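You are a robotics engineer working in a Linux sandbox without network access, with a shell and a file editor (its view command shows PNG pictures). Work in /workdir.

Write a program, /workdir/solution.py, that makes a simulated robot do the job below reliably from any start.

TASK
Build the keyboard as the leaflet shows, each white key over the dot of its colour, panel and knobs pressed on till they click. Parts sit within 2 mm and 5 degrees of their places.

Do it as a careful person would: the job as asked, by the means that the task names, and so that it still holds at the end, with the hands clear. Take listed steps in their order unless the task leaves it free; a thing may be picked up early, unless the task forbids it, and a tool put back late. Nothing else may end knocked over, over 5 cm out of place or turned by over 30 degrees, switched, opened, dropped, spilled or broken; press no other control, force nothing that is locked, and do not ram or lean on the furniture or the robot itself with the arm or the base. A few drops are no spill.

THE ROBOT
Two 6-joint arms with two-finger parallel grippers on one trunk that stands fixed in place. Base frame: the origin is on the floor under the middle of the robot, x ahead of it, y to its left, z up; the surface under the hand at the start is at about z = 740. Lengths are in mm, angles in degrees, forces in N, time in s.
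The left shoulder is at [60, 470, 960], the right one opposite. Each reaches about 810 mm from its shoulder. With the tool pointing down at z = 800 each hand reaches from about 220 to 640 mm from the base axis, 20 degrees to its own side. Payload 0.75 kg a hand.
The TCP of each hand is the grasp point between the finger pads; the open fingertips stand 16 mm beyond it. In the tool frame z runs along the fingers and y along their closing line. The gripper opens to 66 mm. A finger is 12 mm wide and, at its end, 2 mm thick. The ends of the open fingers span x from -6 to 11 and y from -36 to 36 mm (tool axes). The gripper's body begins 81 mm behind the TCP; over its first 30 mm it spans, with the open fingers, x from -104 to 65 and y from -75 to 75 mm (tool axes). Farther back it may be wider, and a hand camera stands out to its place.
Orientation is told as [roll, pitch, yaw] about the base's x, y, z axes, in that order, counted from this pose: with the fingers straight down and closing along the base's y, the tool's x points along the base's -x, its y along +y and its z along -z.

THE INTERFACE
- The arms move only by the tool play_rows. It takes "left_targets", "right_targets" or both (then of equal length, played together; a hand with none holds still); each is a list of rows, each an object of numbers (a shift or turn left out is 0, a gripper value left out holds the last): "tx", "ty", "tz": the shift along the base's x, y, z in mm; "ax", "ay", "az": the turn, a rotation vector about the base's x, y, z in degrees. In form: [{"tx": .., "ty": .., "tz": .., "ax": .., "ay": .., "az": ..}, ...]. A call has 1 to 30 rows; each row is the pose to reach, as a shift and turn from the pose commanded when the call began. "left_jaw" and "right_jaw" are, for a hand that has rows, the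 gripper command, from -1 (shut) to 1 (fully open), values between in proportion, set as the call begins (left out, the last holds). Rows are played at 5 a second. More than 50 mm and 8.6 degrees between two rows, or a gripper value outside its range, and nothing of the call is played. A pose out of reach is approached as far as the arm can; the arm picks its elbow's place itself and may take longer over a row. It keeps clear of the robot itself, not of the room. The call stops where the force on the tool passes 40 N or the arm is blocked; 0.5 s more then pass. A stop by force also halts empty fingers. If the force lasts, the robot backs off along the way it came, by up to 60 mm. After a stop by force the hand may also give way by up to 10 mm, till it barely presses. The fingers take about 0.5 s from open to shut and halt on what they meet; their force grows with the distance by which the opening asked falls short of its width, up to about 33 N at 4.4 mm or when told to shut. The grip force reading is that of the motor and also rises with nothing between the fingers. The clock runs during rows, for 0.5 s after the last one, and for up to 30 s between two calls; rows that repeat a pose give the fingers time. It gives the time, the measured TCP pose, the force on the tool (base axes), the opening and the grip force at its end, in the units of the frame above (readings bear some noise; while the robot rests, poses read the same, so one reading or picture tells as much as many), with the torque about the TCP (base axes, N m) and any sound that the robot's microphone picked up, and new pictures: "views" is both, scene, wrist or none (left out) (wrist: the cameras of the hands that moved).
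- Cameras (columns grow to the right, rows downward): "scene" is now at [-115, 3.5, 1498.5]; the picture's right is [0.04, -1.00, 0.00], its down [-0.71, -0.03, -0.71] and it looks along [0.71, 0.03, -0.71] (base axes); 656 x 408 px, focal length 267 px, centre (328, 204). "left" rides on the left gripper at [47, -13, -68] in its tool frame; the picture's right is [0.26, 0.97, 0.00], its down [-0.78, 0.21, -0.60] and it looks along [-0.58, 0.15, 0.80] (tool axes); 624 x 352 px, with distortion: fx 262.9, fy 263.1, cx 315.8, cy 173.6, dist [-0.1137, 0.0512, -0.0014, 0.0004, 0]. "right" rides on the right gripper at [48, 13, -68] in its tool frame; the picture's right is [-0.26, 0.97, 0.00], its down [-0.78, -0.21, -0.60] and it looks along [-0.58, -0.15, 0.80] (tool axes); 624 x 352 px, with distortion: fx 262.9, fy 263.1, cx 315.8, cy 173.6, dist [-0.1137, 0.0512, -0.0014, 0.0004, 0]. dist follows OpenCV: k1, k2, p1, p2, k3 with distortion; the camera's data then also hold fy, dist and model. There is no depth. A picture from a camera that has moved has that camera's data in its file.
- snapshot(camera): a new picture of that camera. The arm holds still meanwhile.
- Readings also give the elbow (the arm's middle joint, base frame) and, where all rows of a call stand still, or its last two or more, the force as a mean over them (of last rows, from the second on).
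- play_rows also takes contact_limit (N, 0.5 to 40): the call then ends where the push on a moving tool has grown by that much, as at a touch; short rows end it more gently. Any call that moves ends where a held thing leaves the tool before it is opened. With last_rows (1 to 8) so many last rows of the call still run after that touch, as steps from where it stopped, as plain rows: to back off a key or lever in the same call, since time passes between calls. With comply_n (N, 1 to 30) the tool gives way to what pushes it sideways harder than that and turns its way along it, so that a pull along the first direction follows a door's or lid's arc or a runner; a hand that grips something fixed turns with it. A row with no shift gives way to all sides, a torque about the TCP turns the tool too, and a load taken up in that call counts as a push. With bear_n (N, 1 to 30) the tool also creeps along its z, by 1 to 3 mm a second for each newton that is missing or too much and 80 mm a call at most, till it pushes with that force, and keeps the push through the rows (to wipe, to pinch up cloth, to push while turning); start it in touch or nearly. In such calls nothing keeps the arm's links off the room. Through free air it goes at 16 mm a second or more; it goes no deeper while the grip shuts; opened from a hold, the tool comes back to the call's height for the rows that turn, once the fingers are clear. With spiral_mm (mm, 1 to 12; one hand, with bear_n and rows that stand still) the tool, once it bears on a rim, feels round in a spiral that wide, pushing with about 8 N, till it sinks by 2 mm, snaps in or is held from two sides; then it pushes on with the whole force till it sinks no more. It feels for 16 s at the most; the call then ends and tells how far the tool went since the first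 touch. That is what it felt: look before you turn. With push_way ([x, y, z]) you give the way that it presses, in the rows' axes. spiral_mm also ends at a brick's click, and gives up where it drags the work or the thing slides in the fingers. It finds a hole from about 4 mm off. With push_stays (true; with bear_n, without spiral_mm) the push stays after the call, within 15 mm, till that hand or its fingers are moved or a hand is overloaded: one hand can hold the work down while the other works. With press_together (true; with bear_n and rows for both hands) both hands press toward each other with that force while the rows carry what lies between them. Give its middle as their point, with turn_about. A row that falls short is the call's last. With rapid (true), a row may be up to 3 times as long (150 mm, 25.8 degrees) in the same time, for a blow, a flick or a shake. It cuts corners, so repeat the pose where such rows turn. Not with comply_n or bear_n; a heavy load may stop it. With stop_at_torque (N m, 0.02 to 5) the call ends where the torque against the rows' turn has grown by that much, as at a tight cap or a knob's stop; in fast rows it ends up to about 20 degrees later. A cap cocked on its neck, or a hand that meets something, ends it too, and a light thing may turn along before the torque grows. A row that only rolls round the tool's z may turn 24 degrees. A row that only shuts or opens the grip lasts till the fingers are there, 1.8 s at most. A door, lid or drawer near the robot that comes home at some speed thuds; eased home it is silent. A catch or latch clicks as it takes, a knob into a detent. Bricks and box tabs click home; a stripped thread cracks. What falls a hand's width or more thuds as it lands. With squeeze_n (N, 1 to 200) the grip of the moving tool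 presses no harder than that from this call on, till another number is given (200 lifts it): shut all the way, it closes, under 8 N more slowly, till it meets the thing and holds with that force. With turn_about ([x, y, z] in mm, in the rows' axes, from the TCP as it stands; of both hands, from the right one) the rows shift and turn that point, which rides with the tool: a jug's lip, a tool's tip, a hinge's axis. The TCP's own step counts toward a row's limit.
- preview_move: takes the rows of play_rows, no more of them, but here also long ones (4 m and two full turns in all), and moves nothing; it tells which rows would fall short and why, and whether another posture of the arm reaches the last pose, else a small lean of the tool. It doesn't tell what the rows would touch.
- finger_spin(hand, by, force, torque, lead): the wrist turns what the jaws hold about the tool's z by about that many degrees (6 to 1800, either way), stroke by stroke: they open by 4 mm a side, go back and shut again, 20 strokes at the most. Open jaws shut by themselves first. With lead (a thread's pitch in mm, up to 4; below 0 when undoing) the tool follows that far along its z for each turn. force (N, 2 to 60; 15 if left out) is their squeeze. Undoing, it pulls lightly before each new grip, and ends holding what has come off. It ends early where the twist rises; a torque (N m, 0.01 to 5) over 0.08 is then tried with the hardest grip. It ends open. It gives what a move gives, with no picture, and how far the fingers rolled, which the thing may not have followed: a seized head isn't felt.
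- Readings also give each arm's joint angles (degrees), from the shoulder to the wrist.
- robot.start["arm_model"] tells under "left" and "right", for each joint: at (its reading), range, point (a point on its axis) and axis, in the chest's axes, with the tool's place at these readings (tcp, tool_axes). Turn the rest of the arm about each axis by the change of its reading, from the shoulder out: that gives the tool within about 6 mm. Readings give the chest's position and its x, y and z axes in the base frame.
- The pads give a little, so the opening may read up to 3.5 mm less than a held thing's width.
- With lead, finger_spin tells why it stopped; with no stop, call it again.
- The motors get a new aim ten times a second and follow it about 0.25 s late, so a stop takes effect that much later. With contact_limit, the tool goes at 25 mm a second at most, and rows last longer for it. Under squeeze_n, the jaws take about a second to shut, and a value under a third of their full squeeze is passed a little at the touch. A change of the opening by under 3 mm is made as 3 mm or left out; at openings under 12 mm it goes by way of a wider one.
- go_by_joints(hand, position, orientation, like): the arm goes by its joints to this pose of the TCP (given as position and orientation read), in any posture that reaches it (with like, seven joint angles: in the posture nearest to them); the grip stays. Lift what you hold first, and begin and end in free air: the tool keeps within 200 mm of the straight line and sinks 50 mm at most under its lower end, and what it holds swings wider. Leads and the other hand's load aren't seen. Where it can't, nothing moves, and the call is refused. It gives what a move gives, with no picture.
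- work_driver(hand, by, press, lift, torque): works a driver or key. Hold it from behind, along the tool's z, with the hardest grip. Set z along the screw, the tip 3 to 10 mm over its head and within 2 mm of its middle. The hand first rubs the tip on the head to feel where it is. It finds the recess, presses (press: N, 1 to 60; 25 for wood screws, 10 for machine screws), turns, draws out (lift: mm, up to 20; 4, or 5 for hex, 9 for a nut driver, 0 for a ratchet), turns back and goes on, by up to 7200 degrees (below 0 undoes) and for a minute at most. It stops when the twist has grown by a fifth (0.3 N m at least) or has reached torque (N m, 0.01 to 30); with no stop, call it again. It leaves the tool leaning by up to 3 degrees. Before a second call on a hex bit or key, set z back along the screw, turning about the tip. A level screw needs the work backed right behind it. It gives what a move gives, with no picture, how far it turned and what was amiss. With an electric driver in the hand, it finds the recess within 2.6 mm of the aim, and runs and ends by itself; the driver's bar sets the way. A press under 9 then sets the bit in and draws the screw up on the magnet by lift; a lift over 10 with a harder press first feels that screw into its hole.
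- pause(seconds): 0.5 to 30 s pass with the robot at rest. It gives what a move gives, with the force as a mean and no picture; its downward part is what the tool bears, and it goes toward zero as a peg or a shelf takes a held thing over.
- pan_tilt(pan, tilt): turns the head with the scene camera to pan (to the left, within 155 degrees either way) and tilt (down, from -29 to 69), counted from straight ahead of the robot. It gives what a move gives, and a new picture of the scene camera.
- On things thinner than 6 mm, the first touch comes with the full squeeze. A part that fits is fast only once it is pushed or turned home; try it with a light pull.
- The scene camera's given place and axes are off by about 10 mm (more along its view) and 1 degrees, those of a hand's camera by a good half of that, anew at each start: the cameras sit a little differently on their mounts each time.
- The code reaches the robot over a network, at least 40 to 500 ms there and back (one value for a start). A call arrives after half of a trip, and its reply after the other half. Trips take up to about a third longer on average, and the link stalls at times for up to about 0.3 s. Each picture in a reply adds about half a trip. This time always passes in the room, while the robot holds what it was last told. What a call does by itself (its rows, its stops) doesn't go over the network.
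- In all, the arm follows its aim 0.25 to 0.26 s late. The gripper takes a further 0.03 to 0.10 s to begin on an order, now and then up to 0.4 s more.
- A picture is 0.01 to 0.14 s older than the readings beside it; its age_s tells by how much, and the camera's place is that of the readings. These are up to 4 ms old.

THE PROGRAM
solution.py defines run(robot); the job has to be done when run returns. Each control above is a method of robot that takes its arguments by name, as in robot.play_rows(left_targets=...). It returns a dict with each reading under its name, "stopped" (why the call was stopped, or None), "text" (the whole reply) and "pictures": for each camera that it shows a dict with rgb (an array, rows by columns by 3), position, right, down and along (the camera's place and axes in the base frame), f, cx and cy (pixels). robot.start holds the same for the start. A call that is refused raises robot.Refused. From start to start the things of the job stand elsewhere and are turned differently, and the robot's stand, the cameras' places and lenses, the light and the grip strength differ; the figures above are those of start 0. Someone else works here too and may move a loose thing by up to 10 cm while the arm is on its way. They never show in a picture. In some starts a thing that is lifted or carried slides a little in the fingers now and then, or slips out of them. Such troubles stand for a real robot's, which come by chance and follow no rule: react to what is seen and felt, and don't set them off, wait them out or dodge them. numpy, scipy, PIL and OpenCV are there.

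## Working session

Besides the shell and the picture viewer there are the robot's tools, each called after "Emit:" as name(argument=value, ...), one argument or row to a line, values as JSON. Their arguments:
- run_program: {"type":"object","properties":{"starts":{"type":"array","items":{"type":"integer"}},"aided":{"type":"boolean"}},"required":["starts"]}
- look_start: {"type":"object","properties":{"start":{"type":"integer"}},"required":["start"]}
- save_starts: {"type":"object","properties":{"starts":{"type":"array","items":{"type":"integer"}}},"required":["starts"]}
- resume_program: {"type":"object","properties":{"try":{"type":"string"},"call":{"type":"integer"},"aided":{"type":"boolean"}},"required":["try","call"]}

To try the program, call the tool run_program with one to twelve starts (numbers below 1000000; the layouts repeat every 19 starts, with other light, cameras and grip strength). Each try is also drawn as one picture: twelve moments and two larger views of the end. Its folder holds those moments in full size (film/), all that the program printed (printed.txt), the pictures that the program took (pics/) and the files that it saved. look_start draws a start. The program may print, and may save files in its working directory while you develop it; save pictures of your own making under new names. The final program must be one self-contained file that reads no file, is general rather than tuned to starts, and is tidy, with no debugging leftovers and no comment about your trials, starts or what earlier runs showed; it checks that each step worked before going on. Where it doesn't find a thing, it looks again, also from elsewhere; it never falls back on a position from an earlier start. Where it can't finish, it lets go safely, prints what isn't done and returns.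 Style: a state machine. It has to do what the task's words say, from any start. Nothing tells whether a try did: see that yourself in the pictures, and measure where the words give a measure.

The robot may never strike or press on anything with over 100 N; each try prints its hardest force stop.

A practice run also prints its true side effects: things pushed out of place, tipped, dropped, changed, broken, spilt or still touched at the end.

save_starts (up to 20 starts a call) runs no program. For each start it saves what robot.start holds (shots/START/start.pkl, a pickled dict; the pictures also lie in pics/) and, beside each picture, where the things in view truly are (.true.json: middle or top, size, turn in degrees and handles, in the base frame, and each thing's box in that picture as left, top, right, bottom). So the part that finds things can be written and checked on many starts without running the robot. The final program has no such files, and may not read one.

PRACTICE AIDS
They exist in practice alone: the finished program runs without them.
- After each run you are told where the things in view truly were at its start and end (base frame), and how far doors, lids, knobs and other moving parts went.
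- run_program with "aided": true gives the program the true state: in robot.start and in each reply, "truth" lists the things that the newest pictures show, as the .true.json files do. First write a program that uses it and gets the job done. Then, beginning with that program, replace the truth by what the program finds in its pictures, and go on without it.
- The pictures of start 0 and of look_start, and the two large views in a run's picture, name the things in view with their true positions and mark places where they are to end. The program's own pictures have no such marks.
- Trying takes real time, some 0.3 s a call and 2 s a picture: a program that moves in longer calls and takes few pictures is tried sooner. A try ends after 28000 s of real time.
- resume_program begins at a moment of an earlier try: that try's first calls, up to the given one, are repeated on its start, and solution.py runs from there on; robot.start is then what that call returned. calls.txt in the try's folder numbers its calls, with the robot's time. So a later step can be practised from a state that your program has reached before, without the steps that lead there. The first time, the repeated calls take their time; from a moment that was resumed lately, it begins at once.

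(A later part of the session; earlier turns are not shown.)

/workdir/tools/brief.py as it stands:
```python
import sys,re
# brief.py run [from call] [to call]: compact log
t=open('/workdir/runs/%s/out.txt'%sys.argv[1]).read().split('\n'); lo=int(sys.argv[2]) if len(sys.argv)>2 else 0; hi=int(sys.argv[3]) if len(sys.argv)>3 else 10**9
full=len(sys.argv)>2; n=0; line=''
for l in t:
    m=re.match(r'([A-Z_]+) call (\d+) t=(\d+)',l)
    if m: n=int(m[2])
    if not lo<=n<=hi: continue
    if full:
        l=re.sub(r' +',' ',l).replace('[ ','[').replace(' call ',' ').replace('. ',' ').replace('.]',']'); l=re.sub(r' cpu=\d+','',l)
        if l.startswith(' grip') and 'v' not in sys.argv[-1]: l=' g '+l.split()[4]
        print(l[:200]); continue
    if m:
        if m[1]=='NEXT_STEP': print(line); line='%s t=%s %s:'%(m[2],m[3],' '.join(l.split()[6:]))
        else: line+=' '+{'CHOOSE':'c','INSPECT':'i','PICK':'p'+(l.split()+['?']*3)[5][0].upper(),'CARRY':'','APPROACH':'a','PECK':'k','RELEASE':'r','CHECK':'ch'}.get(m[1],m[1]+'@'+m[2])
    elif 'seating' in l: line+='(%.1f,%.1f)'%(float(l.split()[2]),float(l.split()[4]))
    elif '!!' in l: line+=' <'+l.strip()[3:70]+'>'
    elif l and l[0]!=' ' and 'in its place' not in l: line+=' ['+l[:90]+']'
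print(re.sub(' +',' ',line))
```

Emit:
run_program(
  starts=[96,97,100,101,103,104,107,108],
)

```text
start 96: the program ran to its end; ended at 1432 s after 509 calls; force stops 0; side effects: none; picture: runs/019_start96/film.png
truly, at the start (base frame, mm): red dot piano key middle [476.0, 393.0, 754.0], turned 173.0 degrees; black piano key middle [635.0, -22.0, 762.0], turned -155.0 degrees; orange dot piano key middle [355.0, -190.0, 757.0], turned -66.0 degrees; black piano key middle [537.0, 198.0, 762.0], turned -92.0 degrees; yellow dot piano key middle [335.0, 56.0, 757.0], turned 151.0 degrees; green dot piano key middle [415.0, -309.0, 757.0], turned 52.0 degrees; black piano key middle [537.0, 241.0, 762.0], turned -91.0 degrees; teal dot piano key middle [402.0, 409.0, 753.0], turned 3.0 degrees; black piano key middle [481.0, 294.0, 762.0], turned 94.0 degrees; blue dot piano key middle [526.0, -408.0, 748.0], turned 74.0 degrees; black piano key middle [594.0, 359.0, 762.0], turned -80.0 degrees; purple dot piano key middle [405.0, 215.0, 757.0], turned -87.0 degrees; pink dot piano key middle [383.0, -470.0, 748.0], turned -29.0 degrees; contact strip middle [630.0, -260.0, 761.0], turned -90.0 degrees; modulation wheel middle [545.0, -330.0, 771.0], turned -90.0 degrees; control panel middle [627.0, 240.0, 761.0], turned -90.0 degrees
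truly, at the end (base frame, mm): red dot piano key middle [488.0, 50.0, 777.0], turned -90.0 degrees; black piano key middle [513.0, 41.0, 782.0], turned -90.0 degrees; orange dot piano key middle [488.0, 27.0, 777.0], turned -90.0 degrees; black piano key middle [512.0, -56.0, 782.0], turned -90.0 degrees; yellow dot piano key middle [488.0, 4.0, 777.0], turned -91.0 degrees; green dot piano key middle [488.0, -20.0, 777.0], turned -90.0 degrees; black piano key middle [513.0, 13.0, 782.0], turned -90.0 degrees; teal dot piano key middle [488.0, -43.0, 777.0], turned -90.0 degrees; black piano key middle [512.0, -28.0, 782.0], turned -90.0 degrees; blue dot piano key middle [488.0, -67.0, 777.0], turned -90.0 degrees; black piano key middle [512.0, -82.0, 782.0], turned -91.0 degrees; purple dot piano key middle [488.0, -90.0, 777.0], turned -90.0 degrees; pink dot piano key middle [488.0, -114.0, 777.0], turned -90.0 degrees; contact strip middle [512.0, -32.0, 763.0], turned -90.0 degrees; modulation wheel middle [474.0, 90.0, 783.0], turned -90.0 degrees; control panel middle [558.0, -32.0, 791.0], turned -90.0 degrees

start 97: the program ran to its end; ended at 1757 s after 625 calls; force stops 0; side effects: none; picture: runs/019_start97/film.png
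truly, at the start (base frame, mm): red dot piano key middle [405.0, 270.0, 757.0], turned -93.0 degrees; black piano key middle [352.0, 68.0, 762.0], turned 144.0 degrees; orange dot piano key middle [405.0, -235.0, 757.0], turned -90.0 degrees; black piano key middle [503.0, 204.0, 762.0], turned -179.0 degrees; yellow dot piano key middle [405.0, 160.0, 757.0], turned -87.0 degrees; green dot piano key middle [435.0, -414.0, 753.0], turned -126.0 degrees; black piano key middle [543.0, 434.0, 753.0], turned 74.0 degrees; teal dot piano key middle [405.0, 325.0, 757.0], turned -93.0 degrees; black piano key middle [570.0, 295.0, 762.0], turned 11.0 degrees; blue dot piano key middle [354.0, -327.0, 757.0], turned -79.0 degrees; black piano key middle [437.0, 392.0, 758.0], turned -22.0 degrees; purple dot piano key middle [405.0, 215.0, 757.0], turned -87.0 degrees; pink dot piano key middle [405.0, -180.0, 757.0], turned -89.0 degrees; contact strip middle [630.0, -260.0, 761.0], turned -90.0 degrees; modulation wheel middle [544.0, -330.0, 771.0], turned -90.0 degrees; control panel middle [627.0, 240.0, 761.0], turned -90.0 degrees
truly, at the end (base frame, mm): red dot piano key middle [489.0, 48.0, 777.0], turned -90.0 degrees; black piano key middle [514.0, 39.0, 782.0], turned -90.0 degrees; orange dot piano key middle [489.0, 25.0, 777.0], turned -90.0 degrees; black piano key middle [514.0, 11.0, 782.0], turned -91.0 degrees; yellow dot piano key middle [489.0, 2.0, 777.0], turned -90.0 degrees; green dot piano key middle [489.0, -22.0, 777.0], turned -90.0 degrees; black piano key middle [514.0, -84.0, 782.0], turned -90.0 degrees; teal dot piano key middle [489.0, -46.0, 777.0], turned -90.0 degrees; black piano key middle [514.0, -57.0, 782.0], turned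 -90.0 degrees; blue dot piano key middle [489.0, -69.0, 777.0], turned -90.0 degrees; black piano key middle [513.0, -30.0, 782.0], turned -90.0 degrees; purple dot piano key middle [489.0, -93.0, 777.0], turned -90.0 degrees; pink dot piano key middle [489.0, -116.0, 777.0], turned -90.0 degrees; modulation wheel middle [475.0, 88.0, 783.0], turned -90.0 degrees; control panel middle [559.0, -34.0, 791.0], turned -90.0 degrees; ribbed knob middle [569.0, -34.0, 805.0], turned 50.0 degrees

start 100: the program ran to its end; ended at 902 s after 308 calls; force stops 1, the hardest at 40 N; side effects: none; picture: runs/019_start100/film.png
truly, at the start (base frame, mm): red dot piano key middle [405.0, 170.0, 757.0], turned -93.0 degrees; black piano key middle [350.0, -85.0, 762.0], turned -61.0 degrees; orange dot piano key middle [405.0, -335.0, 757.0], turned -90.0 degrees; black piano key middle [537.0, 98.0, 762.0], turned -92.0 degrees; yellow dot piano key middle [352.0, 68.0, 757.0], turned -91.0 degrees; green dot piano key middle [405.0, -445.0, 757.0], turned -89.0 degrees; black piano key middle [544.0, 308.0, 753.0], turned 25.0 degrees; teal dot piano key middle [405.0, 225.0, 757.0], turned -93.0 degrees; black piano key middle [549.0, 195.0, 762.0], turned -39.0 degrees; blue dot piano key middle [357.0, -397.0, 757.0], turned -92.0 degrees; black piano key middle [390.0, 330.0, 753.0], turned -47.0 degrees; purple dot piano key middle [405.0, 115.0, 757.0], turned -87.0 degrees; pink dot piano key middle [405.0, -280.0, 757.0], turned -89.0 degrees; contact strip middle [630.0, -360.0, 761.0], turned -90.0 degrees; modulation wheel middle [544.0, -430.0, 771.0], turned -90.0 degrees; control panel middle [627.0, 140.0, 761.0], turned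 -90.0 degrees
truly, at the end (base frame, mm): red dot piano key middle [490.0, -50.0, 777.0], turned -90.0 degrees; black piano key middle [351.0, -85.0, 762.0], turned -61.0 degrees; orange dot piano key middle [490.0, -73.0, 777.0], turned -90.0 degrees; black piano key middle [548.0, 95.0, 762.0], turned -86.0 degrees; yellow dot piano key middle [490.0, -97.0, 777.0], turned -90.0 degrees; green dot piano key middle [490.0, -120.0, 777.0], turned -90.0 degrees; black piano key middle [544.0, 308.0, 753.0], turned 25.0 degrees; teal dot piano key middle [489.0, -144.0, 777.0], turned -90.0 degrees; black piano key middle [550.0, 195.0, 762.0], turned -39.0 degrees; blue dot piano key middle [490.0, -167.0, 777.0], turned -90.0 degrees; black piano key middle [390.0, 330.0, 753.0], turned -47.0 degrees; purple dot piano key middle [481.0, -124.0, 793.0], turned -90.0 degrees; pink dot piano key middle [405.0, -280.0, 757.0], turned -89.0 degrees; contact strip middle [514.0, -131.0, 763.0], turned -90.0 degrees; modulation wheel middle [545.0, -430.0, 771.0], turned -90.0 degrees; control panel middle [627.0, 140.0, 761.0], turned -90.0 degrees

start 101: the program ran to its end; ended at 1908 s after 729 calls; force stops 1, the hardest at 40 N; side effects: none; picture: runs/019_start101/film.png
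truly, at the start (base frame, mm): red dot piano key middle [355.0, 170.0, 757.0], turned -93.0 degrees; black piano key middle [305.0, -16.0, 762.0], turned 176.0 degrees; orange dot piano key middle [355.0, -335.0, 757.0], turned -90.0 degrees; black piano key middle [487.0, 98.0, 762.0], turned -92.0 degrees; yellow dot piano key middle [355.0, 60.0, 757.0], turned -87.0 degrees; green dot piano key middle [380.0, -465.0, 757.0], turned 105.0 degrees; black piano key middle [487.0, 141.0, 762.0], turned -91.0 degrees; teal dot piano key middle [350.0, 258.0, 757.0], turned -143.0 degrees; black piano key middle [458.0, 243.0, 762.0], turned 98.0 degrees; blue dot piano key middle [355.0, -390.0, 757.0], turned -90.0 degrees; black piano key middle [501.0, 338.0, 753.0], turned -118.0 degrees; purple dot piano key middle [355.0, 115.0, 757.0], turned -87.0 degrees; pink dot piano key middle [503.0, -326.0, 757.0], turned -154.0 degrees; contact strip middle [580.0, -360.0, 761.0], turned -90.0 degrees; modulation wheel middle [494.0, -430.0, 771.0], turned -90.0 degrees; control panel middle [577.0, 140.0, 761.0], turned -90.0 degrees
truly, at the end (base frame, mm): red dot piano key middle [440.0, -49.0, 777.0], turned -90.0 degrees; black piano key middle [464.0, -57.0, 782.0], turned -90.0 degrees; orange dot piano key middle [439.0, -72.0, 777.0], turned -90.0 degrees; black piano key middle [464.0, -86.0, 782.0], turned -90.0 degrees; yellow dot piano key middle [440.0, -96.0, 777.0], turned -90.0 degrees; green dot piano key middle [440.0, -118.0, 777.0], turned -90.0 degrees; black piano key middle [464.0, -154.0, 782.0], turned -90.0 degrees; teal dot piano key middle [440.0, -142.0, 777.0], turned -90.0 degrees; black piano key middle [465.0, -127.0, 782.0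], turned -90.0 degrees; blue dot piano key middle [440.0, -166.0, 777.0], turned -90.0 degrees; black piano key middle [464.0, -181.0, 782.0], turned -90.0 degrees; purple dot piano key middle [439.0, -189.0, 777.0], turned -90.0 degrees; pink dot piano key middle [440.0, -213.0, 777.0], turned -90.0 degrees; modulation wheel middle [425.0, -8.0, 783.0], turned 90.0 degrees; control panel middle [510.0, -130.0, 791.0], turned -90.0 degrees; ribbed knob middle [519.0, -70.0, 805.0], turned 108.0 degrees

start 103: the program ran to its end; ended at 1551 s after 566 calls; force stops 0; side effects: none; picture: runs/019_start103/film.png
truly, at the start (base frame, mm): red dot piano key middle [355.0, 400.0, 748.0], turned 101.0 degrees; black piano key middle [487.0, 155.0, 762.0], turned -88.0 degrees; orange dot piano key middle [355.0, -235.0, 757.0], turned -90.0 degrees; black piano key middle [487.0, 198.0, 762.0], turned -92.0 degrees; yellow dot piano key middle [355.0, 160.0, 757.0], turned -87.0 degrees; green dot piano key middle [393.0, -334.0, 757.0], turned 75.0 degrees; black piano key middle [486.0, 266.0, 762.0], turned 126.0 degrees; teal dot piano key middle [468.0, 324.0, 757.0], turned -96.0 degrees; black piano key middle [340.0, 310.0, 762.0], turned -82.0 degrees; blue dot piano key middle [447.0, -436.0, 748.0], turned 130.0 degrees; black piano key middle [474.0, 444.0, 753.0], turned -175.0 degrees; purple dot piano key middle [355.0, 215.0, 757.0], turned -87.0 degrees; pink dot piano key middle [355.0, -180.0, 757.0], turned -89.0 degrees; contact strip middle [580.0, -260.0, 761.0], turned -90.0 degrees; modulation wheel middle [495.0, -330.0, 771.0], turned -90.0 degrees; control panel middle [577.0, 240.0, 761.0], turned -90.0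 degrees
truly, at the end (base frame, mm): red dot piano key middle [439.0, 49.0, 777.0], turned -90.0 degrees; black piano key middle [465.0, -30.0, 782.0], turned -90.0 degrees; orange dot piano key middle [440.0, 25.0, 777.0], turned -90.0 degrees; black piano key middle [464.0, 11.0, 782.0], turned -90.0 degrees; yellow dot piano key middle [440.0, 2.0, 777.0], turned -90.0 degrees; green dot piano key middle [440.0, -22.0, 777.0], turned -90.0 degrees; black piano key middle [465.0, 39.0, 782.0], turned -90.0 degrees; teal dot piano key middle [440.0, -46.0, 777.0], turned -90.0 degrees; black piano key middle [465.0, -57.0, 782.0], turned -89.0 degrees; blue dot piano key middle [439.0, -69.0, 777.0], turned -90.0 degrees; black piano key middle [464.0, -84.0, 782.0], turned -90.0 degrees; purple dot piano key middle [440.0, -93.0, 777.0], turned -90.0 degrees; pink dot piano key middle [440.0, -116.0, 777.0], turned -90.0 degrees; modulation wheel middle [426.0, 89.0, 783.0], turned -90.0 degrees; control panel middle [510.0, -34.0, 791.0], turned -90.0 degrees; ribbed knob middle [519.0, -34.0, 805.0], turned -90.0 degrees

start 104: the program ran to its end; ended at 1922 s after 667 calls; force stops 0; side effects: none; picture: runs/019_start104/film.png
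truly, at the start (base frame, mm): red dot piano key middle [482.0, 414.0, 748.0], turned -21.0 degrees; black piano key middle [595.0, 103.0, 762.0], turned 88.0 degrees; orange dot piano key middle [417.0, -247.0, 757.0], turned 172.0 degrees; black piano key middle [577.0, 159.0, 762.0], turned 101.0 degrees; yellow dot piano key middle [455.0, 110.0, 757.0], turned -87.0 degrees; green dot piano key middle [455.0, -395.0, 757.0], turned -89.0 degrees; black piano key middle [587.0, 191.0, 762.0], turned -91.0 degrees; teal dot piano key middle [473.0, 243.0, 757.0], turned -133.0 degrees; black piano key middle [587.0, 234.0, 762.0], turned -88.0 degrees; blue dot piano key middle [455.0, -340.0, 757.0], turned -90.0 degrees; black piano key middle [560.0, 329.0, 760.0], turned -3.0 degrees; purple dot piano key middle [455.0, 165.0, 757.0], turned -87.0 degrees; pink dot piano key middle [482.0, -467.0, 748.0], turned -90.0 degrees; contact strip middle [680.0, -310.0, 761.0], turned -90.0 degrees; modulation wheel middle [594.0, -380.0, 771.0], turned -90.0 degrees; control panel middle [677.0, 190.0, 761.0], turned -90.0 degrees
truly, at the end (base frame, mm): red dot piano key middle [540.0, -1.0, 777.0], turned -90.0 degrees; black piano key middle [564.0, -80.0, 782.0], turned -90.0 degrees; orange dot piano key middle [540.0, -25.0, 777.0], turned -90.0 degrees; black piano key middle [564.0, -39.0, 782.0], turned -90.0 degrees; yellow dot piano key middle [540.0, -48.0, 777.0], turned -90.0 degrees; green dot piano key middle [539.0, -72.0, 777.0], turned -90.0 degrees; black piano key middle [564.0, -10.0, 782.0], turned -90.0 degrees; teal dot piano key middle [540.0, -95.0, 777.0], turned -90.0 degrees; black piano key middle [564.0, -107.0, 782.0],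 turned -90.0 degrees; blue dot piano key middle [540.0, -119.0, 777.0], turned -90.0 degrees; black piano key middle [564.0, -134.0, 782.0], turned -90.0 degrees; purple dot piano key middle [540.0, -142.0, 777.0], turned -90.0 degrees; pink dot piano key middle [540.0, -166.0, 777.0], turned -90.0 degrees; modulation wheel middle [525.0, 38.0, 783.0], turned 89.0 degrees; control panel middle [610.0, -83.0, 791.0], turned -90.0 degrees; ribbed knob middle [619.0, -23.0, 805.0], turned -113.0 degrees

start 107: the program ran to its end; ended at 1464 s after 470 calls; force stops 0; side effects: none; picture: runs/019_start107/film.png
truly, at the start (base frame, mm): red dot piano key middle [405.0, 220.0, 757.0], turned -93.0 degrees; black piano key middle [325.0, -67.0, 762.0], turned 69.0 degrees; orange dot piano key middle [405.0, -285.0, 757.0], turned -90.0 degrees; black piano key middle [537.0, 148.0, 762.0], turned -92.0 degrees; yellow dot piano key middle [330.0, 78.0, 757.0], turned -34.0 degrees; green dot piano key middle [427.0, -416.0, 757.0], turned -71.0 degrees; black piano key middle [538.0, 191.0, 762.0], turned -91.0 degrees; teal dot piano key middle [405.0, 275.0, 757.0], turned -93.0 degrees; black piano key middle [466.0, 403.0, 753.0], turned -162.0 degrees; blue dot piano key middle [405.0, -340.0, 757.0], turned -90.0 degrees; black piano key middle [521.0, 296.0, 762.0], turned 147.0 degrees; purple dot piano key middle [405.0, 165.0, 757.0], turned -87.0 degrees; pink dot piano key middle [405.0, -230.0, 757.0], turned -89.0 degrees; contact strip middle [630.0, -310.0, 761.0], turned -90.0 degrees; modulation wheel middle [545.0, -380.0, 771.0], turned -90.0 degrees; control panel middle [627.0, 190.0, 761.0], turned -90.0 degrees
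truly, at the end (base frame, mm): red dot piano key middle [489.0, 0.0, 777.0], turned -90.0 degrees; black piano key middle [513.0, -106.0, 782.0], turned -90.0 degrees; orange dot piano key middle [489.0, -24.0, 777.0], turned -90.0 degrees; black piano key middle [514.0, -10.0, 782.0], turned -90.0 degrees; yellow dot piano key middle [489.0, -47.0, 777.0], turned -90.0 degrees; green dot piano key middle [489.0, -70.0, 777.0], turned -90.0 degrees; black piano key middle [513.0, -37.0, 782.0], turned -90.0 degrees; teal dot piano key middle [489.0, -94.0, 777.0], turned -90.0 degrees; black piano key middle [466.0, 403.0, 753.0], turned -162.0 degrees; blue dot piano key middle [489.0, -117.0, 777.0], turned -90.0 degrees; black piano key middle [514.0, -79.0, 782.0], turned -90.0 degrees; purple dot piano key middle [488.0, -141.0, 777.0], turned -90.0 degrees; pink dot piano key middle [489.0, -165.0, 777.0], turned -90.0 degrees; modulation wheel middle [545.0, -380.0, 771.0], turned -90.0 degrees; control panel middle [627.0, 190.0, 761.0], turned -90.0 degrees; ribbed knob middle [695.0, -381.0, 749.0], turned -103.0 degrees

start 108: the program ran to its end; ended at 1665 s after 614 calls; force stops 0; side effects: none; picture: runs/019_start108/film.png
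truly, at the start (base frame, mm): red dot piano key middle [405.0, 120.0, 757.0], turned -93.0 degrees; black piano key middle [340.0, -19.0, 762.0], turned 2.0 degrees; orange dot piano key middle [405.0, -385.0, 757.0], turned -90.0 degrees; black piano key middle [537.0, 48.0, 762.0], turned -92.0 degrees; yellow dot piano key middle [363.0, -164.0, 757.0], turned -22.0 degrees; green dot piano key middle [493.0, -498.0, 757.0], turned 179.0 degrees; black piano key middle [537.0, 91.0, 762.0], turned -91.0 degrees; teal dot piano key middle [396.0, 237.0, 748.0], turned 96.0 degrees; black piano key middle [429.0, 304.0, 753.0], turned 83.0 degrees; blue dot piano key middle [405.0, -440.0, 757.0], turned -90.0 degrees; black piano key middle [506.0, 228.0, 760.0], turned 26.0 degrees; purple dot piano key middle [405.0, 65.0, 757.0], turned -87.0 degrees; pink dot piano key middle [394.0, -552.0, 751.0], turned -89.0 degrees; contact strip middle [630.0, -410.0, 761.0], turned -90.0 degrees; modulation wheel middle [544.0, -480.0, 771.0], turned -90.0 degrees; control panel middle [627.0, 90.0, 761.0], turned -90.0 degrees
truly, at the end (base frame, mm): red dot piano key middle [490.0, -98.0, 777.0], turned -90.0 degrees; black piano key middle [515.0, -108.0, 782.0], turned -90.0 degrees; orange dot piano key middle [490.0, -121.0, 777.0], turned -90.0 degrees; black piano key middle [515.0, -177.0, 782.0], turned -90.0 degrees; yellow dot piano key middle [491.0, -146.0, 777.0], turned -90.0 degrees; green dot piano key middle [490.0, -169.0, 777.0], turned -90.0 degrees; black piano key middle [515.0, -136.0, 782.0], turned -90.0 degrees; teal dot piano key middle [491.0, -192.0, 777.0], turned -90.0 degrees; black piano key middle [515.0, -231.0, 782.0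], turned -90.0 degrees; blue dot piano key middle [490.0, -216.0, 777.0], turned -90.0 degrees; black piano key middle [515.0, -204.0, 782.0], turned -90.0 degrees; purple dot piano key middle [490.0, -239.0, 777.0], turned -90.0 degrees; pink dot piano key middle [490.0, -262.0, 777.0], turned -90.0 degrees; modulation wheel middle [477.0, -57.0, 783.0], turned 90.0 degrees; control panel middle [560.0, -181.0, 791.0], turned -90.0 degrees; ribbed knob middle [570.0, -181.0, 805.0], turned 87.0 degrees
```

```bash
cd /workdir; for s in 96 97 103; do echo == $s; python3 tools/brief.py 019_start$s | cut -c1-420; done
```

```text
== 96
 CALIBRATE@0 SURVEY@24
39 t=166 contact strip: c i pR  a k(1.2,6.5) k(0.9,4.0) r ch(1.0,-0.5)(1.0,-0.5) DONE@61
61 t=224 red key: c i pL  a k(0.7,7.6) r ch(0.7,-0.1)(0.7,-0.1) DONE@79
79 t=277 orange key: c i pR  a k(0.1,7.2) r ch(0.5,-0.2)(0.5,-0.2) DONE@97
97 t=324 yellow key: c i pL  a k(0.9,8.6) r ch(0.3,-0.0)(0.3,-0.0) DONE@114
114 t=373 green key: c i pR  a k(0.8,9.4) r ch(0.3,-0.3)(0.3,-0.3) DONE@131
131 t=422 teal key: c i pL  a k(0.9,7.2) r ch(0.4,0.0)(0.4,0.0) DONE@148
148 t=474 blue key: c i pR  a k(0.4,7.1) r ch(0.6,-0.1)(0.6,-0.1) DONE@166
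166 t=523 purple key: c i pL  STAGE@174 c i pR  a k(0.7,7.1) r ch(0.3,-0.1)(0.3,-0.1) DONE@197
197 t=613 pink key: c i pR  a k(0.2,9.6) r ch(0.6,-0.3)(0.6,-0.3) DONE@214
214 t=662 black key 1: c i pL  STAGE@224 c i pL  a k(0.9,7.9) r ch(2.7,8.1)(2.7,8.1) DONE@246
246 t=756 black key 2: c i pL  a k(2.6,11.2) k(5.1,21.3) k(0.3,7.4) r ch(1.0,9.8)(1.0,9.8)(0.3,0.7)(0.3,0.7) DONE@272
272 t=816 black key 3: c i pL  a k(0.7,7.2) r ch(1.9,6.3)(1.9,6.3)(1.9,1.1)(1.9,1.1) DONE@291
291 t=867 black key 4: c i pL  STAGE@298 c i pR  a k(0.7,8.3) r ch(1.4,8.7)(1.4,8.7)(1.1,0.8)(1.1,0.8) DONE@322
322 t=951 black key 5: c i pL  STAGE@330 c i pR  a k(1.6,12.5) k(3.1,18.8) k(0.5,9.1) r ch(1.8,1.7)(1.8,1.7) DONE@359
359 t=1054 wheel: c i pR  STAGE@366 c i pL  a k(4.8,25.2) k(0.9,4.3) r ch(0.3,0.3)(0.3,0.3)(0.3,0.7)(0.3,0.7) DONE@392
392 t=1138 panel: c i pL  STAGE@400 c i pR  a k(1.4,17.3) r PRESS@421 <430 heard: snap> ch(0.5,0.6)(0.5,0.6) DONE@433
433 t=1246 knob 1: c i pR  a k(0.7,9.4) r PRESS@447 <455 heard: snap> ch(0.2,-1.3)(0.2,-1.3) DONE@458
458 t=1310 knob 2: c i pR  a k(0.6,6.9) r PRESS@474 <480 heard: snap> ch(0.1,-2.2)(0.1,-2.2) DONE@483
483 t=1371 knob 3: c i pR  a k(0.5,8.9) r PRESS@499 <505 heard: snap> ch(0.2,-2.3)(0.2,-2.3) DONE@508
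508 t=1425 : FINISH@508 END@509
== 97
 CALIBRATE@0 SURVEY@24
39 t=172 contact strip: c i pR  a k(3.7,7.9) k(0.5,1.8) r ch(0.9,-0.8)(0.9,-0.8) DONE@62
62 t=230 red key: c i pL  a k(0.7,7.0) r ch(0.3,-0.1)(0.3,-0.1) DONE@78
78 t=273 orange key: c i pR  a k(0.9,9.9) r ch(0.4,-0.6)(0.4,-0.6) DONE@96
96 t=320 yellow key: c i pL  a k(1.0,8.5) r ch(0.1,-0.3)(0.1,-0.3) DONE@112
112 t=361 green key: c i pR  a k(0.8,8.1) r ch(0.3,-0.4)(0.3,-0.4) DONE@130
130 t=408 teal key: c i pL  STAGE@138 c i pR  a k(0.8,8.6) r ch(0.5,-0.2)(0.5,-0.2) DONE@163
163 t=501 blue key: c i pR  STAGE@170 c i pR  a k(0.8,8.8) r ch(0.3,-0.2)(0.3,-0.2) DONE@195
195 t=587 purple key: c i pL  STAGE@203 c i pR  a k(0.7,7.4) r ch(0.6,-0.3)(0.6,-0.3) DONE@229
229 t=683 pink key: c i pR  a k(0.9,9.3) r ch(0.3,-0.0)(0.3,-0.0) DONE@244
244 t=715 black key 1: c i pL  a k(4.5,18.2) k(0.1,7.4) r ch(1.3,10.6)(1.3,10.6)(0.6,0.7)(0.6,0.7) DONE@269
269 t=780 black key 2: c i pL  a k(1.3,8.4) r ch(1.5,3.7)(1.5,3.7)(0.5,0.6)(0.5,0.6) DONE@287
287 t=833 black key 3: c i pL  a k(0.7,8.8) r ch(2.0,11.0)(2.0,11.0)(0.5,0.7)(0.5,0.7) DONE@305
305 t=880 black key 4: c i pL  STAGE@313 c i pR  a k(3.1,16.3) k(0.2,8.8) r ch(2.1,11.4)(2.1,11.4)(0.5,0.0)(0.5,0.0) DONE@341
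341 t=981 black key 5: c FIND@341 c i pL  STAGE@369 c i pR  a k(0.2,8.5) r ch(0.6,10.3)(0.6,10.3)(0.9,2.8)(0.9,2.8) DONE@394
394 t=1155 wheel: c i pR  STAGE@402 c i pL  a k(0.7,3.2) r ch(0.2,-1.0)(0.2,-1.0) DONE@424
424 t=1233 panel: c i pL <432 stopped in row 6 (left hand): the held thing left the tool; the> [stopped: stopped in row 6 (left hand): the held thing left the tool; the commanded pose is] BACK_OFF@432 LOST@432 FIND@432 c i pL  STAGE@440 c i pR  a k(0.8,15.7) r PRESS@463 <469 heard: snap> ch(0.6,1.2)(0.6,1.2) DONE@472
472 t=1358 knob 1: c i pR  a k(0.3,7.5) r PRESS@487 <493 heard: snap> ch(0.1,-1.4)(0.1,-1.4) DONE@496
496 t=1412 knob 2: c i pR  a k(1.7,10.0) k(0.8,9.7) r PRESS@516 <522 heard: snap> ch(0.3,-2.5)(0.3,-2.5) DONE@525
525 t=1474 knob 3: c i pR a k(2.4,9.6) r PRESS@540 PRESS@552 PRESS@562 ch(0.9,8.7)(0.9,8.7)(0.2,7.1)(0.2,7.1)(0.4,7.0)(0.4,7.0) MEND@574(11.5,7.2) c FIND@574 c FIND@585 c FIND@586 c FIND@587 c FIND@588 c FIND@589 c FIND@611 c FIND@612 c FIND@613 c FIND@614 c FIND@615 GIVE_UP@624 [not done: knob 3] FINISH@624 END@625
== 103
 CALIBRATE@0 SURVEY@24
39 t=163 contact strip: c i pR  a k(1.7,6.9) k(0.4,6.5) k(2.2,6.7) k(1.0,4.8) r ch(0.7,0.1)(0.7,0.1) DONE@68
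68 t=233 red key: c i pL  a k(0.7,8.0) r ch(0.8,-0.2)(0.8,-0.2) DONE@85
85 t=278 orange key: c i pR  a k(1.1,9.9) r ch(0.4,-0.1)(0.4,-0.1) DONE@102
102 t=321 yellow key: c i pL  a k(0.8,8.4) r ch(0.4,0.0)(0.4,0.0) DONE@119
119 t=364 green key: c i pR  a k(0.5,8.3) r ch(0.3,-0.2)(0.3,-0.2) DONE@137
137 t=411 teal key: c i pL  STAGE@145 c i pR  a k(3.0,15.9) k(0.9,8.9) r ch(0.7,-0.3)(0.7,-0.3) DONE@174
174 t=510 blue key: c i pR  a k(3.0,15.3) k(0.8,7.4) r ch(0.4,-0.1)(0.4,-0.1) DONE@194
194 t=556 purple key: c i pL  STAGE@202 c i pR  a k(0.3,6.3) r ch(0.3,-0.2)(0.3,-0.2) DONE@226
226 t=645 pink key: c i pR  a k(2.9,16.1) k(0.6,10.4) r ch(0.2,-0.1)(0.2,-0.1) DONE@245
245 t=684 black key 1: c i pL  a k(0.6,9.8) r ch(1.3,11.0)(1.3,11.0)(0.6,0.5)(0.6,0.5) DONE@264
264 t=737 black key 2: c i pL  a k(4.1,17.7) k(0.7,9.2) r ch(0.4,11.8)(0.4,11.8) DONE@283
283 t=780 black key 3: c i pL  a k(0.6,5.7) r ch(1.1,2.8)(1.1,2.8) DONE@298
298 t=814 black key 4: c i pL  STAGE@306 c i pR  a k(0.5,8.5) r ch(1.1,2.1)(1.1,2.1)(0.8,0.5)(0.8,0.5) DONE@331
331 t=908 black key 5: c FIND@331 c i pL  STAGE@356 c i pR  a k(3.8,15.8) k(0.4,9.1) r ch(1.1,3.3)(1.1,3.3)(0.9,0.2)(0.9,0.2) DONE@388
388 t=1083 wheel: c i pR  STAGE@396 c i pL  a k(5.0,22.9) k(2.2,6.6) r ch(0.9,-1.5)(0.9,-1.5) DONE@423
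423 t=1174 panel: c i pL  a k(0.5,15.6) r PRESS@438 <445 heard: snap> ch(0.4,1.0)(0.4,1.0) DONE@448
448 t=1231 knob 1: c i pR  a k(0.6,10.1) k(1.1,10.0) k(3.0,10.4) k(0.8,6.1) r PRESS@477 <483 heard: snap> ch(0.5,-1.9)(0.5,-1.9) DONE@486
486 t=1313 knob 2: c i pR  a k(3.0,10.1) k(2.1,10.2) k(2.9,10.2) k(0.5,9.5) r PRESS@513 <519 heard: snap> ch(0.5,-1.6)(0.5,-1.6) DONE@522
522 t=1383 knob 3: c FIND@522 c FIND@556 c FIND@557 c FIND@558 c FIND@560 c FIND@561 c FIND@562 c FIND@563 c FIND@564 c FIND@565 GIVE_UP@565 [not done: knob 3] FINISH@565 END@566
```

```bash
cd /workdir; for s in 100 107 101; do echo == $s; python3 tools/brief.py 019_start$s | cut -c1-900; done
```

```text
== 100
 CALIBRATE@0 SURVEY@23
38 t=152 contact strip: c i pR  a k(0.9,7.2) k(0.5,5.9) r ch(0.4,-0.4)(0.4,-0.4) DONE@58
58 t=203 red key: c i pL  STAGE@66 <73 stopped in row 1 (left hand): the force on the tool passed its l> [stopped: stopped in row 1 (left hand): the force on the tool passed its limit at 40 N (the] BACK_OFF@73  STAGE@74 c i c i pR  STAGE@91 c i pR  a k(1.2,8.6) r ch(0.9,-0.1)(0.9,-0.1) DONE@113
113 t=339 orange key: c i pR  a k(0.6,6.2) r ch(0.3,-0.4)(0.3,-0.4) DONE@128
128 t=374 yellow key: c i pR  a k(0.5,8.4) r ch(0.5,0.1)(0.5,0.1) DONE@143
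143 t=406 green key: c i pR  STAGE@151 c i pR  a k(1.8,16.6) k(0.4,9.9) r ch(0.5,0.2)(0.5,0.2) DONE@178
178 t=493 teal key: c i pL  STAGE@186 c i pR  a k(0.4,8.1) r ch(0.4,-0.0)(0.4,-0.0) DONE@208
208 t=569 blue key: c i pR  a k(1.6,15.3) k(0.8,10.4) k(0.6,7.6) r ch(0.3,-0.1)(0.3,-0.1) DONE@231
231 t=615 purple key: c i pL STAGE@239 c i pR a <254 stopped in row 12 (right hand): the held thing left the tool; t> [stopped: stopped in row 12 (right hand): the held thing left the tool; the commanded pose ] BACK_OFF@254 LOST@254 FIND@254 GIVE_UP@307 [not done: purple key, pink key, black key 1, black key 2, black key 3, black key 4, black ] FINISH@307 END@308
== 107
 CALIBRATE@0 SURVEY@24
39 t=176 contact strip: c i pR  a k(2.4,7.9) k(2.1,6.7) k(3.0,7.8) k(0.7,3.1) r ch(0.8,-0.1)(0.8,-0.1) DONE@67
67 t=247 red key: c i pL  a k(1.0,9.0) r ch(0.6,0.1)(0.6,0.1) DONE@85
85 t=295 orange key: c i c i c i pR  a k(0.7,7.7) r ch(0.3,-0.1)(0.3,-0.1) DONE@105
105 t=355 yellow key: c i pL  HAND_OVER@113  STAGE@123 c i pR  HAND_OVER@138  STAGE@149 c i c i pR  a k(2.0,17.1) k(2.6,16.3) k(1.1,6.7) r ch(0.5,-0.1)(0.5,-0.1) DONE@180
180 t=592 green key: c i pR  a k(0.4,9.3) r ch(0.7,0.1)(0.7,0.1) DONE@200
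200 t=650 teal key: c i pL  STAGE@208 c i pR  a k(0.9,9.6) r ch(0.5,0.1)(0.5,0.1) DONE@231
231 t=743 blue key: c i pR  a k(3.6,16.7) k(0.4,8.2) r ch(0.1,-0.0)(0.1,-0.0) DONE@250
250 t=787 purple key: c i pL  STAGE@258 c i pR  a k(0.5,8.2) r ch(0.4,-0.2)(0.4,-0.2) DONE@279
279 t=867 pink key: c i pR  a k(0.7,8.2) r ch(0.3,0.0)(0.3,0.0) DONE@295
295 t=903 black key 1: c i pL  a k(0.5,10.0) r ch(1.1,12.0)(1.1,12.0)(0.6,1.8)(0.6,1.8) DONE@312
312 t=949 black key 2: c i pL  a k(0.9,7.6) r ch(1.3,9.0)(1.3,9.0)(1.1,1.0)(1.1,1.0) DONE@328
328 t=990 black key 3: c i pL  STAGE@336 c i pR  a k(1.6,12.4) k(3.0,16.4) k(0.4,7.2) r ch(0.8,9.9)(0.8,9.9)(1.8,4.2)(1.8,4.2) DONE@370
370 t=1103 black key 4: c FIND@370 c i pR  HAND_OVER@389  STAGE@401 c i pR  a k(0.5,6.9) r ch(1.9,7.5)(1.9,7.5)(0.6,1.9)(0.6,1.9) DONE@426
426 t=1293 black key 5: c FIND@426 GIVE_UP@469 [not done: black key 5, wheel, panel, knob 1, knob 2, knob 3] FINISH@469 END@470
== 101
 CALIBRATE@0 SURVEY@24
39 t=159 contact strip: c i pR  a k(0.8,2.5) r ch(0.5,-0.1)(0.5,-0.1) DONE@55
55 t=200 red key: c i pL  a k(2.2,12.5) k(0.8,4.0) r ch(0.6,-0.1)(0.6,-0.1) DONE@80
80 t=256 orange key: c i pR  a k(0.6,8.8) r ch(0.4,-0.2)(0.4,-0.2) DONE@97
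97 t=299 yellow key: c i pR  a k(2.7,16.4) k(2.7,14.9) k(1.0,9.6) r ch(0.4,-0.3)(0.4,-0.3) DONE@120
120 t=346 green key: c i pR  a k(2.1,12.4) k(0.2,7.7) r ch(0.4,0.1)(0.4,0.1) DONE@142
142 t=396 teal key: c i pL  STAGE@150 c i pR  a k(1.0,7.7) r ch(0.6,-0.3)(0.6,-0.3) DONE@176
176 t=488 blue key: c i pR  a k(2.4,16.9) k(4.3,16.8) k(2.2,11.2) k(0.5,8.0) r ch(0.2,-0.2)(0.2,-0.2) DONE@205
205 t=545 purple key: c i pL  STAGE@213 c i pR  a k(1.4,10.3) r ch(0.7,-0.4)(0.7,-0.4) DONE@234
234 t=622 pink key: c i pR  a k(0.7,8.8) r ch(0.3,0.0)(0.3,0.0) DONE@249
249 t=655 black key 1: c i pR  a k(1.8,9.6) r ch(0.7,4.3)(0.7,4.3)(0.6,0.3)(0.6,0.3) DONE@266
266 t=696 black key 2: c i pL  STAGE@274 c i pR  a k(0.8,7.8) r ch(1.4,10.0)(1.4,10.0)(1.1,1.1)(1.1,1.1) DONE@296
296 t=776 black key 3: c i pL  STAGE@304 c i pR  a k(1.2,4.4) r ch(1.6,10.6)(1.6,10.6)(1.1,3.2)(1.1,3.2)(0.4,0.5)(0.4,0.5) DONE@330
330 t=878 black key 4: c i pL  STAGE@337 c i pR  a k(0.3,8.5) r ch(1.6,2.7)(1.6,2.7)(0.3,3.0)(0.3,3.0) DONE@360
360 t=952 black key 5: c FIND@360 c i pL  STAGE@387 c i pR  a k(0.6,9.4) r ch(2.0,11.0)(2.0,11.0)(0.7,0.4)(0.7,0.4) DONE@409
409 t=1108 wheel: c i pR  a k(0.6,2.5) r ch(0.5,-0.8)(0.5,-0.8) DONE@426
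426 t=1150 panel: c i pL  STAGE@434 c i pR  a k(0.9,16.2) r PRESS@454 <461 heard: snap> ch(0.6,1.5)(0.6,1.5) DONE@464
464 t=1246 knob 1: c i pR  a k(2.9,11.2) k(3.5,11.3) k(3.3,11.2) k(0.7,7.8) r PRESS@492 <498 heard: snap> ch(0.3,-0.6)(0.3,-0.6) DONE@501
501 t=1321 knob 2: c i pR <508 stopped in row 1 (right hand): the force on the tool passed its> [stopped: stopped in row 1 (right hand): the force on the tool passed its limit at 40 N (th] BACK_OFF@508 c i pR  a k(0.9,9.3) r PRESS@525 <531 heard: snap> ch(0.4,-1.6)(0.4,-1.6) DONE@534
534 t=1399 knob 3: c i pR c i pR STAGE@550 c i pL STAGE@565 c i pL STAGE@577 c i pL STAGE@590 c i pL STAGE@602 c i pL STAGE@614 c i pL STAGE@626 c i pL STAGE@639 c i pL STAGE@651 c i pL STAGE@663 c i pL STAGE@675 c i pL STAGE@687 c i pL STAGE@699 c i pL STAGE@711 c i pL STAGE@723 c GIVE_UP@728 [not done: knob 3] FINISH@728 END@729
```

```bash
cd /workdir; for s in 104 108; do echo == $s; python3 tools/brief.py 019_start$s | cut -c1-600 | sed -E 's/ch(\([-0-9.,]+\))+/ch/g'; done
```

```text
== 104
 CALIBRATE@0 SURVEY@24
39 t=171 contact strip: c i pR  STAGE@47 c i pR  a k(1.4,6.3) k(0.6,3.0) r ch DONE@72
72 t=261 red key: c i pL  a k(0.5,8.1) r ch DONE@89
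89 t=306 orange key: c i pR  a k(2.2,14.8) k(0.8,18.4) k(5.5,18.0) k(1.5,11.9) k(0.9,8.6) r ch DONE@121
121 t=380 yellow key: c i pL  STAGE@129 c i pR  a k(1.3,9.7) r ch DONE@153
153 t=476 green key: c i pR  a k(1.1,10.3) r ch DONE@168
168 t=514 teal key: c i pL  STAGE@176 c i pR  a k(1.2,15.0) k(1.0,8.2) r ch DONE@205
205 t=617 blue key: c i pR <212 stopped in row 6 (right hand): the held thing left the tool; th> [stopped: stopped in row 6 (right hand): the held thing left the tool; the commanded pose i] BACK_OFF@212 LOST@212 FIND@212 c i pR  a k(0.6,8.5) r ch DONE@228
228 t=677 purple key: c i pL  STAGE@236 c i pR  a k(0.6,7.8) r ch DONE@258
258 t=768 pink key: c i pR  STAGE@266 c i pR  a k(0.3,8.2) r ch DONE@289
289 t=847 black key 1: c i pL  STAGE@297 c i pR  a k(0.7,8.3) r ch DONE@320
320 t=935 black key 2: c i pL  STAGE@328 c i pR  a k(0.4,7.8) r ch DONE@351
351 t=1028 black key 3: c i pL  STAGE@359 c i pR  a k(2.1,12.0) k(0.3,8.0) r ch DONE@385
385 t=1126 black key 4: c i pL  STAGE@393 c i pR  a k(0.4,8.4) r ch DONE@416
416 t=1213 black key 5: c i pL  STAGE@424 c i pR  a k(1.1,16.3) k(2.5,20.1) k(0.8,9.4) r ch DONE@458
458 t=1333 wheel: c i pR  STAGE@466 c i pL  STAGE@480 c i pL  a k(0.6,4.7) r ch DONE@502
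502 t=1456 panel: c i pL  STAGE@510 c i pL  STAGE@523 c i pR  a k(0.9,17.0) r PRESS@544 <551 heard: snap> ch DONE@554
554 t=1600 knob 1: c i pR  a k(0.6,8.3) r PRESS@569 <576 heard: snap> ch DONE@579
579 t=1656 knob 2: c i pR  a k(1.3,10.2) k(0.6,7.0) r PRESS@598 <605 heard: snap> ch DONE@608
608 t=1724 knob 3: c FIND@608 c i pR  a k(1.2,8.2) r PRESS@657 <663 heard: snap> ch DONE@666
666 t=1915 : FINISH@666 END@667
== 108
 CALIBRATE@0 SURVEY@23
38 t=157 contact strip: c i pR  a k(0.9,3.1) r ch DONE@54
54 t=201 red key: c i pL  STAGE@62 <63 stopped in row 4 (left hand): the held thing left the tool; the > [stopped: stopped in row 4 (left hand): the held thing left the tool; the commanded pose is] BACK_OFF@63 LOST@63 FIND@63 c i pL  STAGE@71 c i pR  a k(4.2,17.9) k(0.5,9.0) r ch DONE@99
99 t=317 orange key: c i pR  a k(0.9,9.8) r ch DONE@115
115 t=354 yellow key: c i pR  a k(1.1,8.8) r ch DONE@132
132 t=401 green key: c i pR  a k(0.6,8.2) r ch DONE@147
147 t=436 teal key: c i pR  HAND_OVER@155  STAGE@165 c i c i pL  HAND_OVER@180  STAGE@190 c i pR  a k(1.0,10.9) k(3.6,18.5) k(0.4,8.2) r ch DONE@223
223 t=660 blue key: c i pR  STAGE@231 c i pR  a k(0.4,8.1) r ch DONE@254
254 t=741 purple key: c i pR  a k(0.5,8.1) r ch DONE@269
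269 t=776 pink key: c i pR  STAGE@276 c i pR  a k(1.0,10.1) r ch DONE@298
298 t=853 black key 1: c i pR  a k(0.7,8.2) r ch DONE@317
317 t=906 black key 2: c i pL  STAGE@325 c i pR  a k(0.5,8.5) r ch DONE@347
347 t=986 black key 3: c i pL  STAGE@355 c i pR  a k(2.5,17.6) k(3.0,16.3) k(1.3,15.3) k(3.6,16.0) k(0.4,7.7) r ch DONE@394
394 t=1093 black key 4: c i pL  STAGE@403 c i pR  a k(2.3,19.2) k(0.8,7.5) r ch DONE@430
430 t=1193 black key 5: c FIND@430 c i pL  STAGE@457 c i pR  a k(0.4,8.4) r ch DONE@480
480 t=1356 wheel: c i pR  a k(1.4,5.0) r ch DONE@498
498 t=1399 panel: c i pL  STAGE@506 c i pR  a k(0.5,15.8) r PRESS@528 <535 heard: snap> ch DONE@538
538 t=1499 knob 1: c i pR  a k(0.8,5.9) r PRESS@552 <558 heard: snap> ch DONE@561
561 t=1547 knob 2: c i pR  a k(3.3,10.4) k(1.1,9.4) r PRESS@579 <585 heard: snap> ch DONE@588
588 t=1604 knob 3: c i pR  a k(0.7,6.7) r PRESS@602 <610 heard: snap> ch DONE@613
613 t=1658 : FINISH@613 END@614
```

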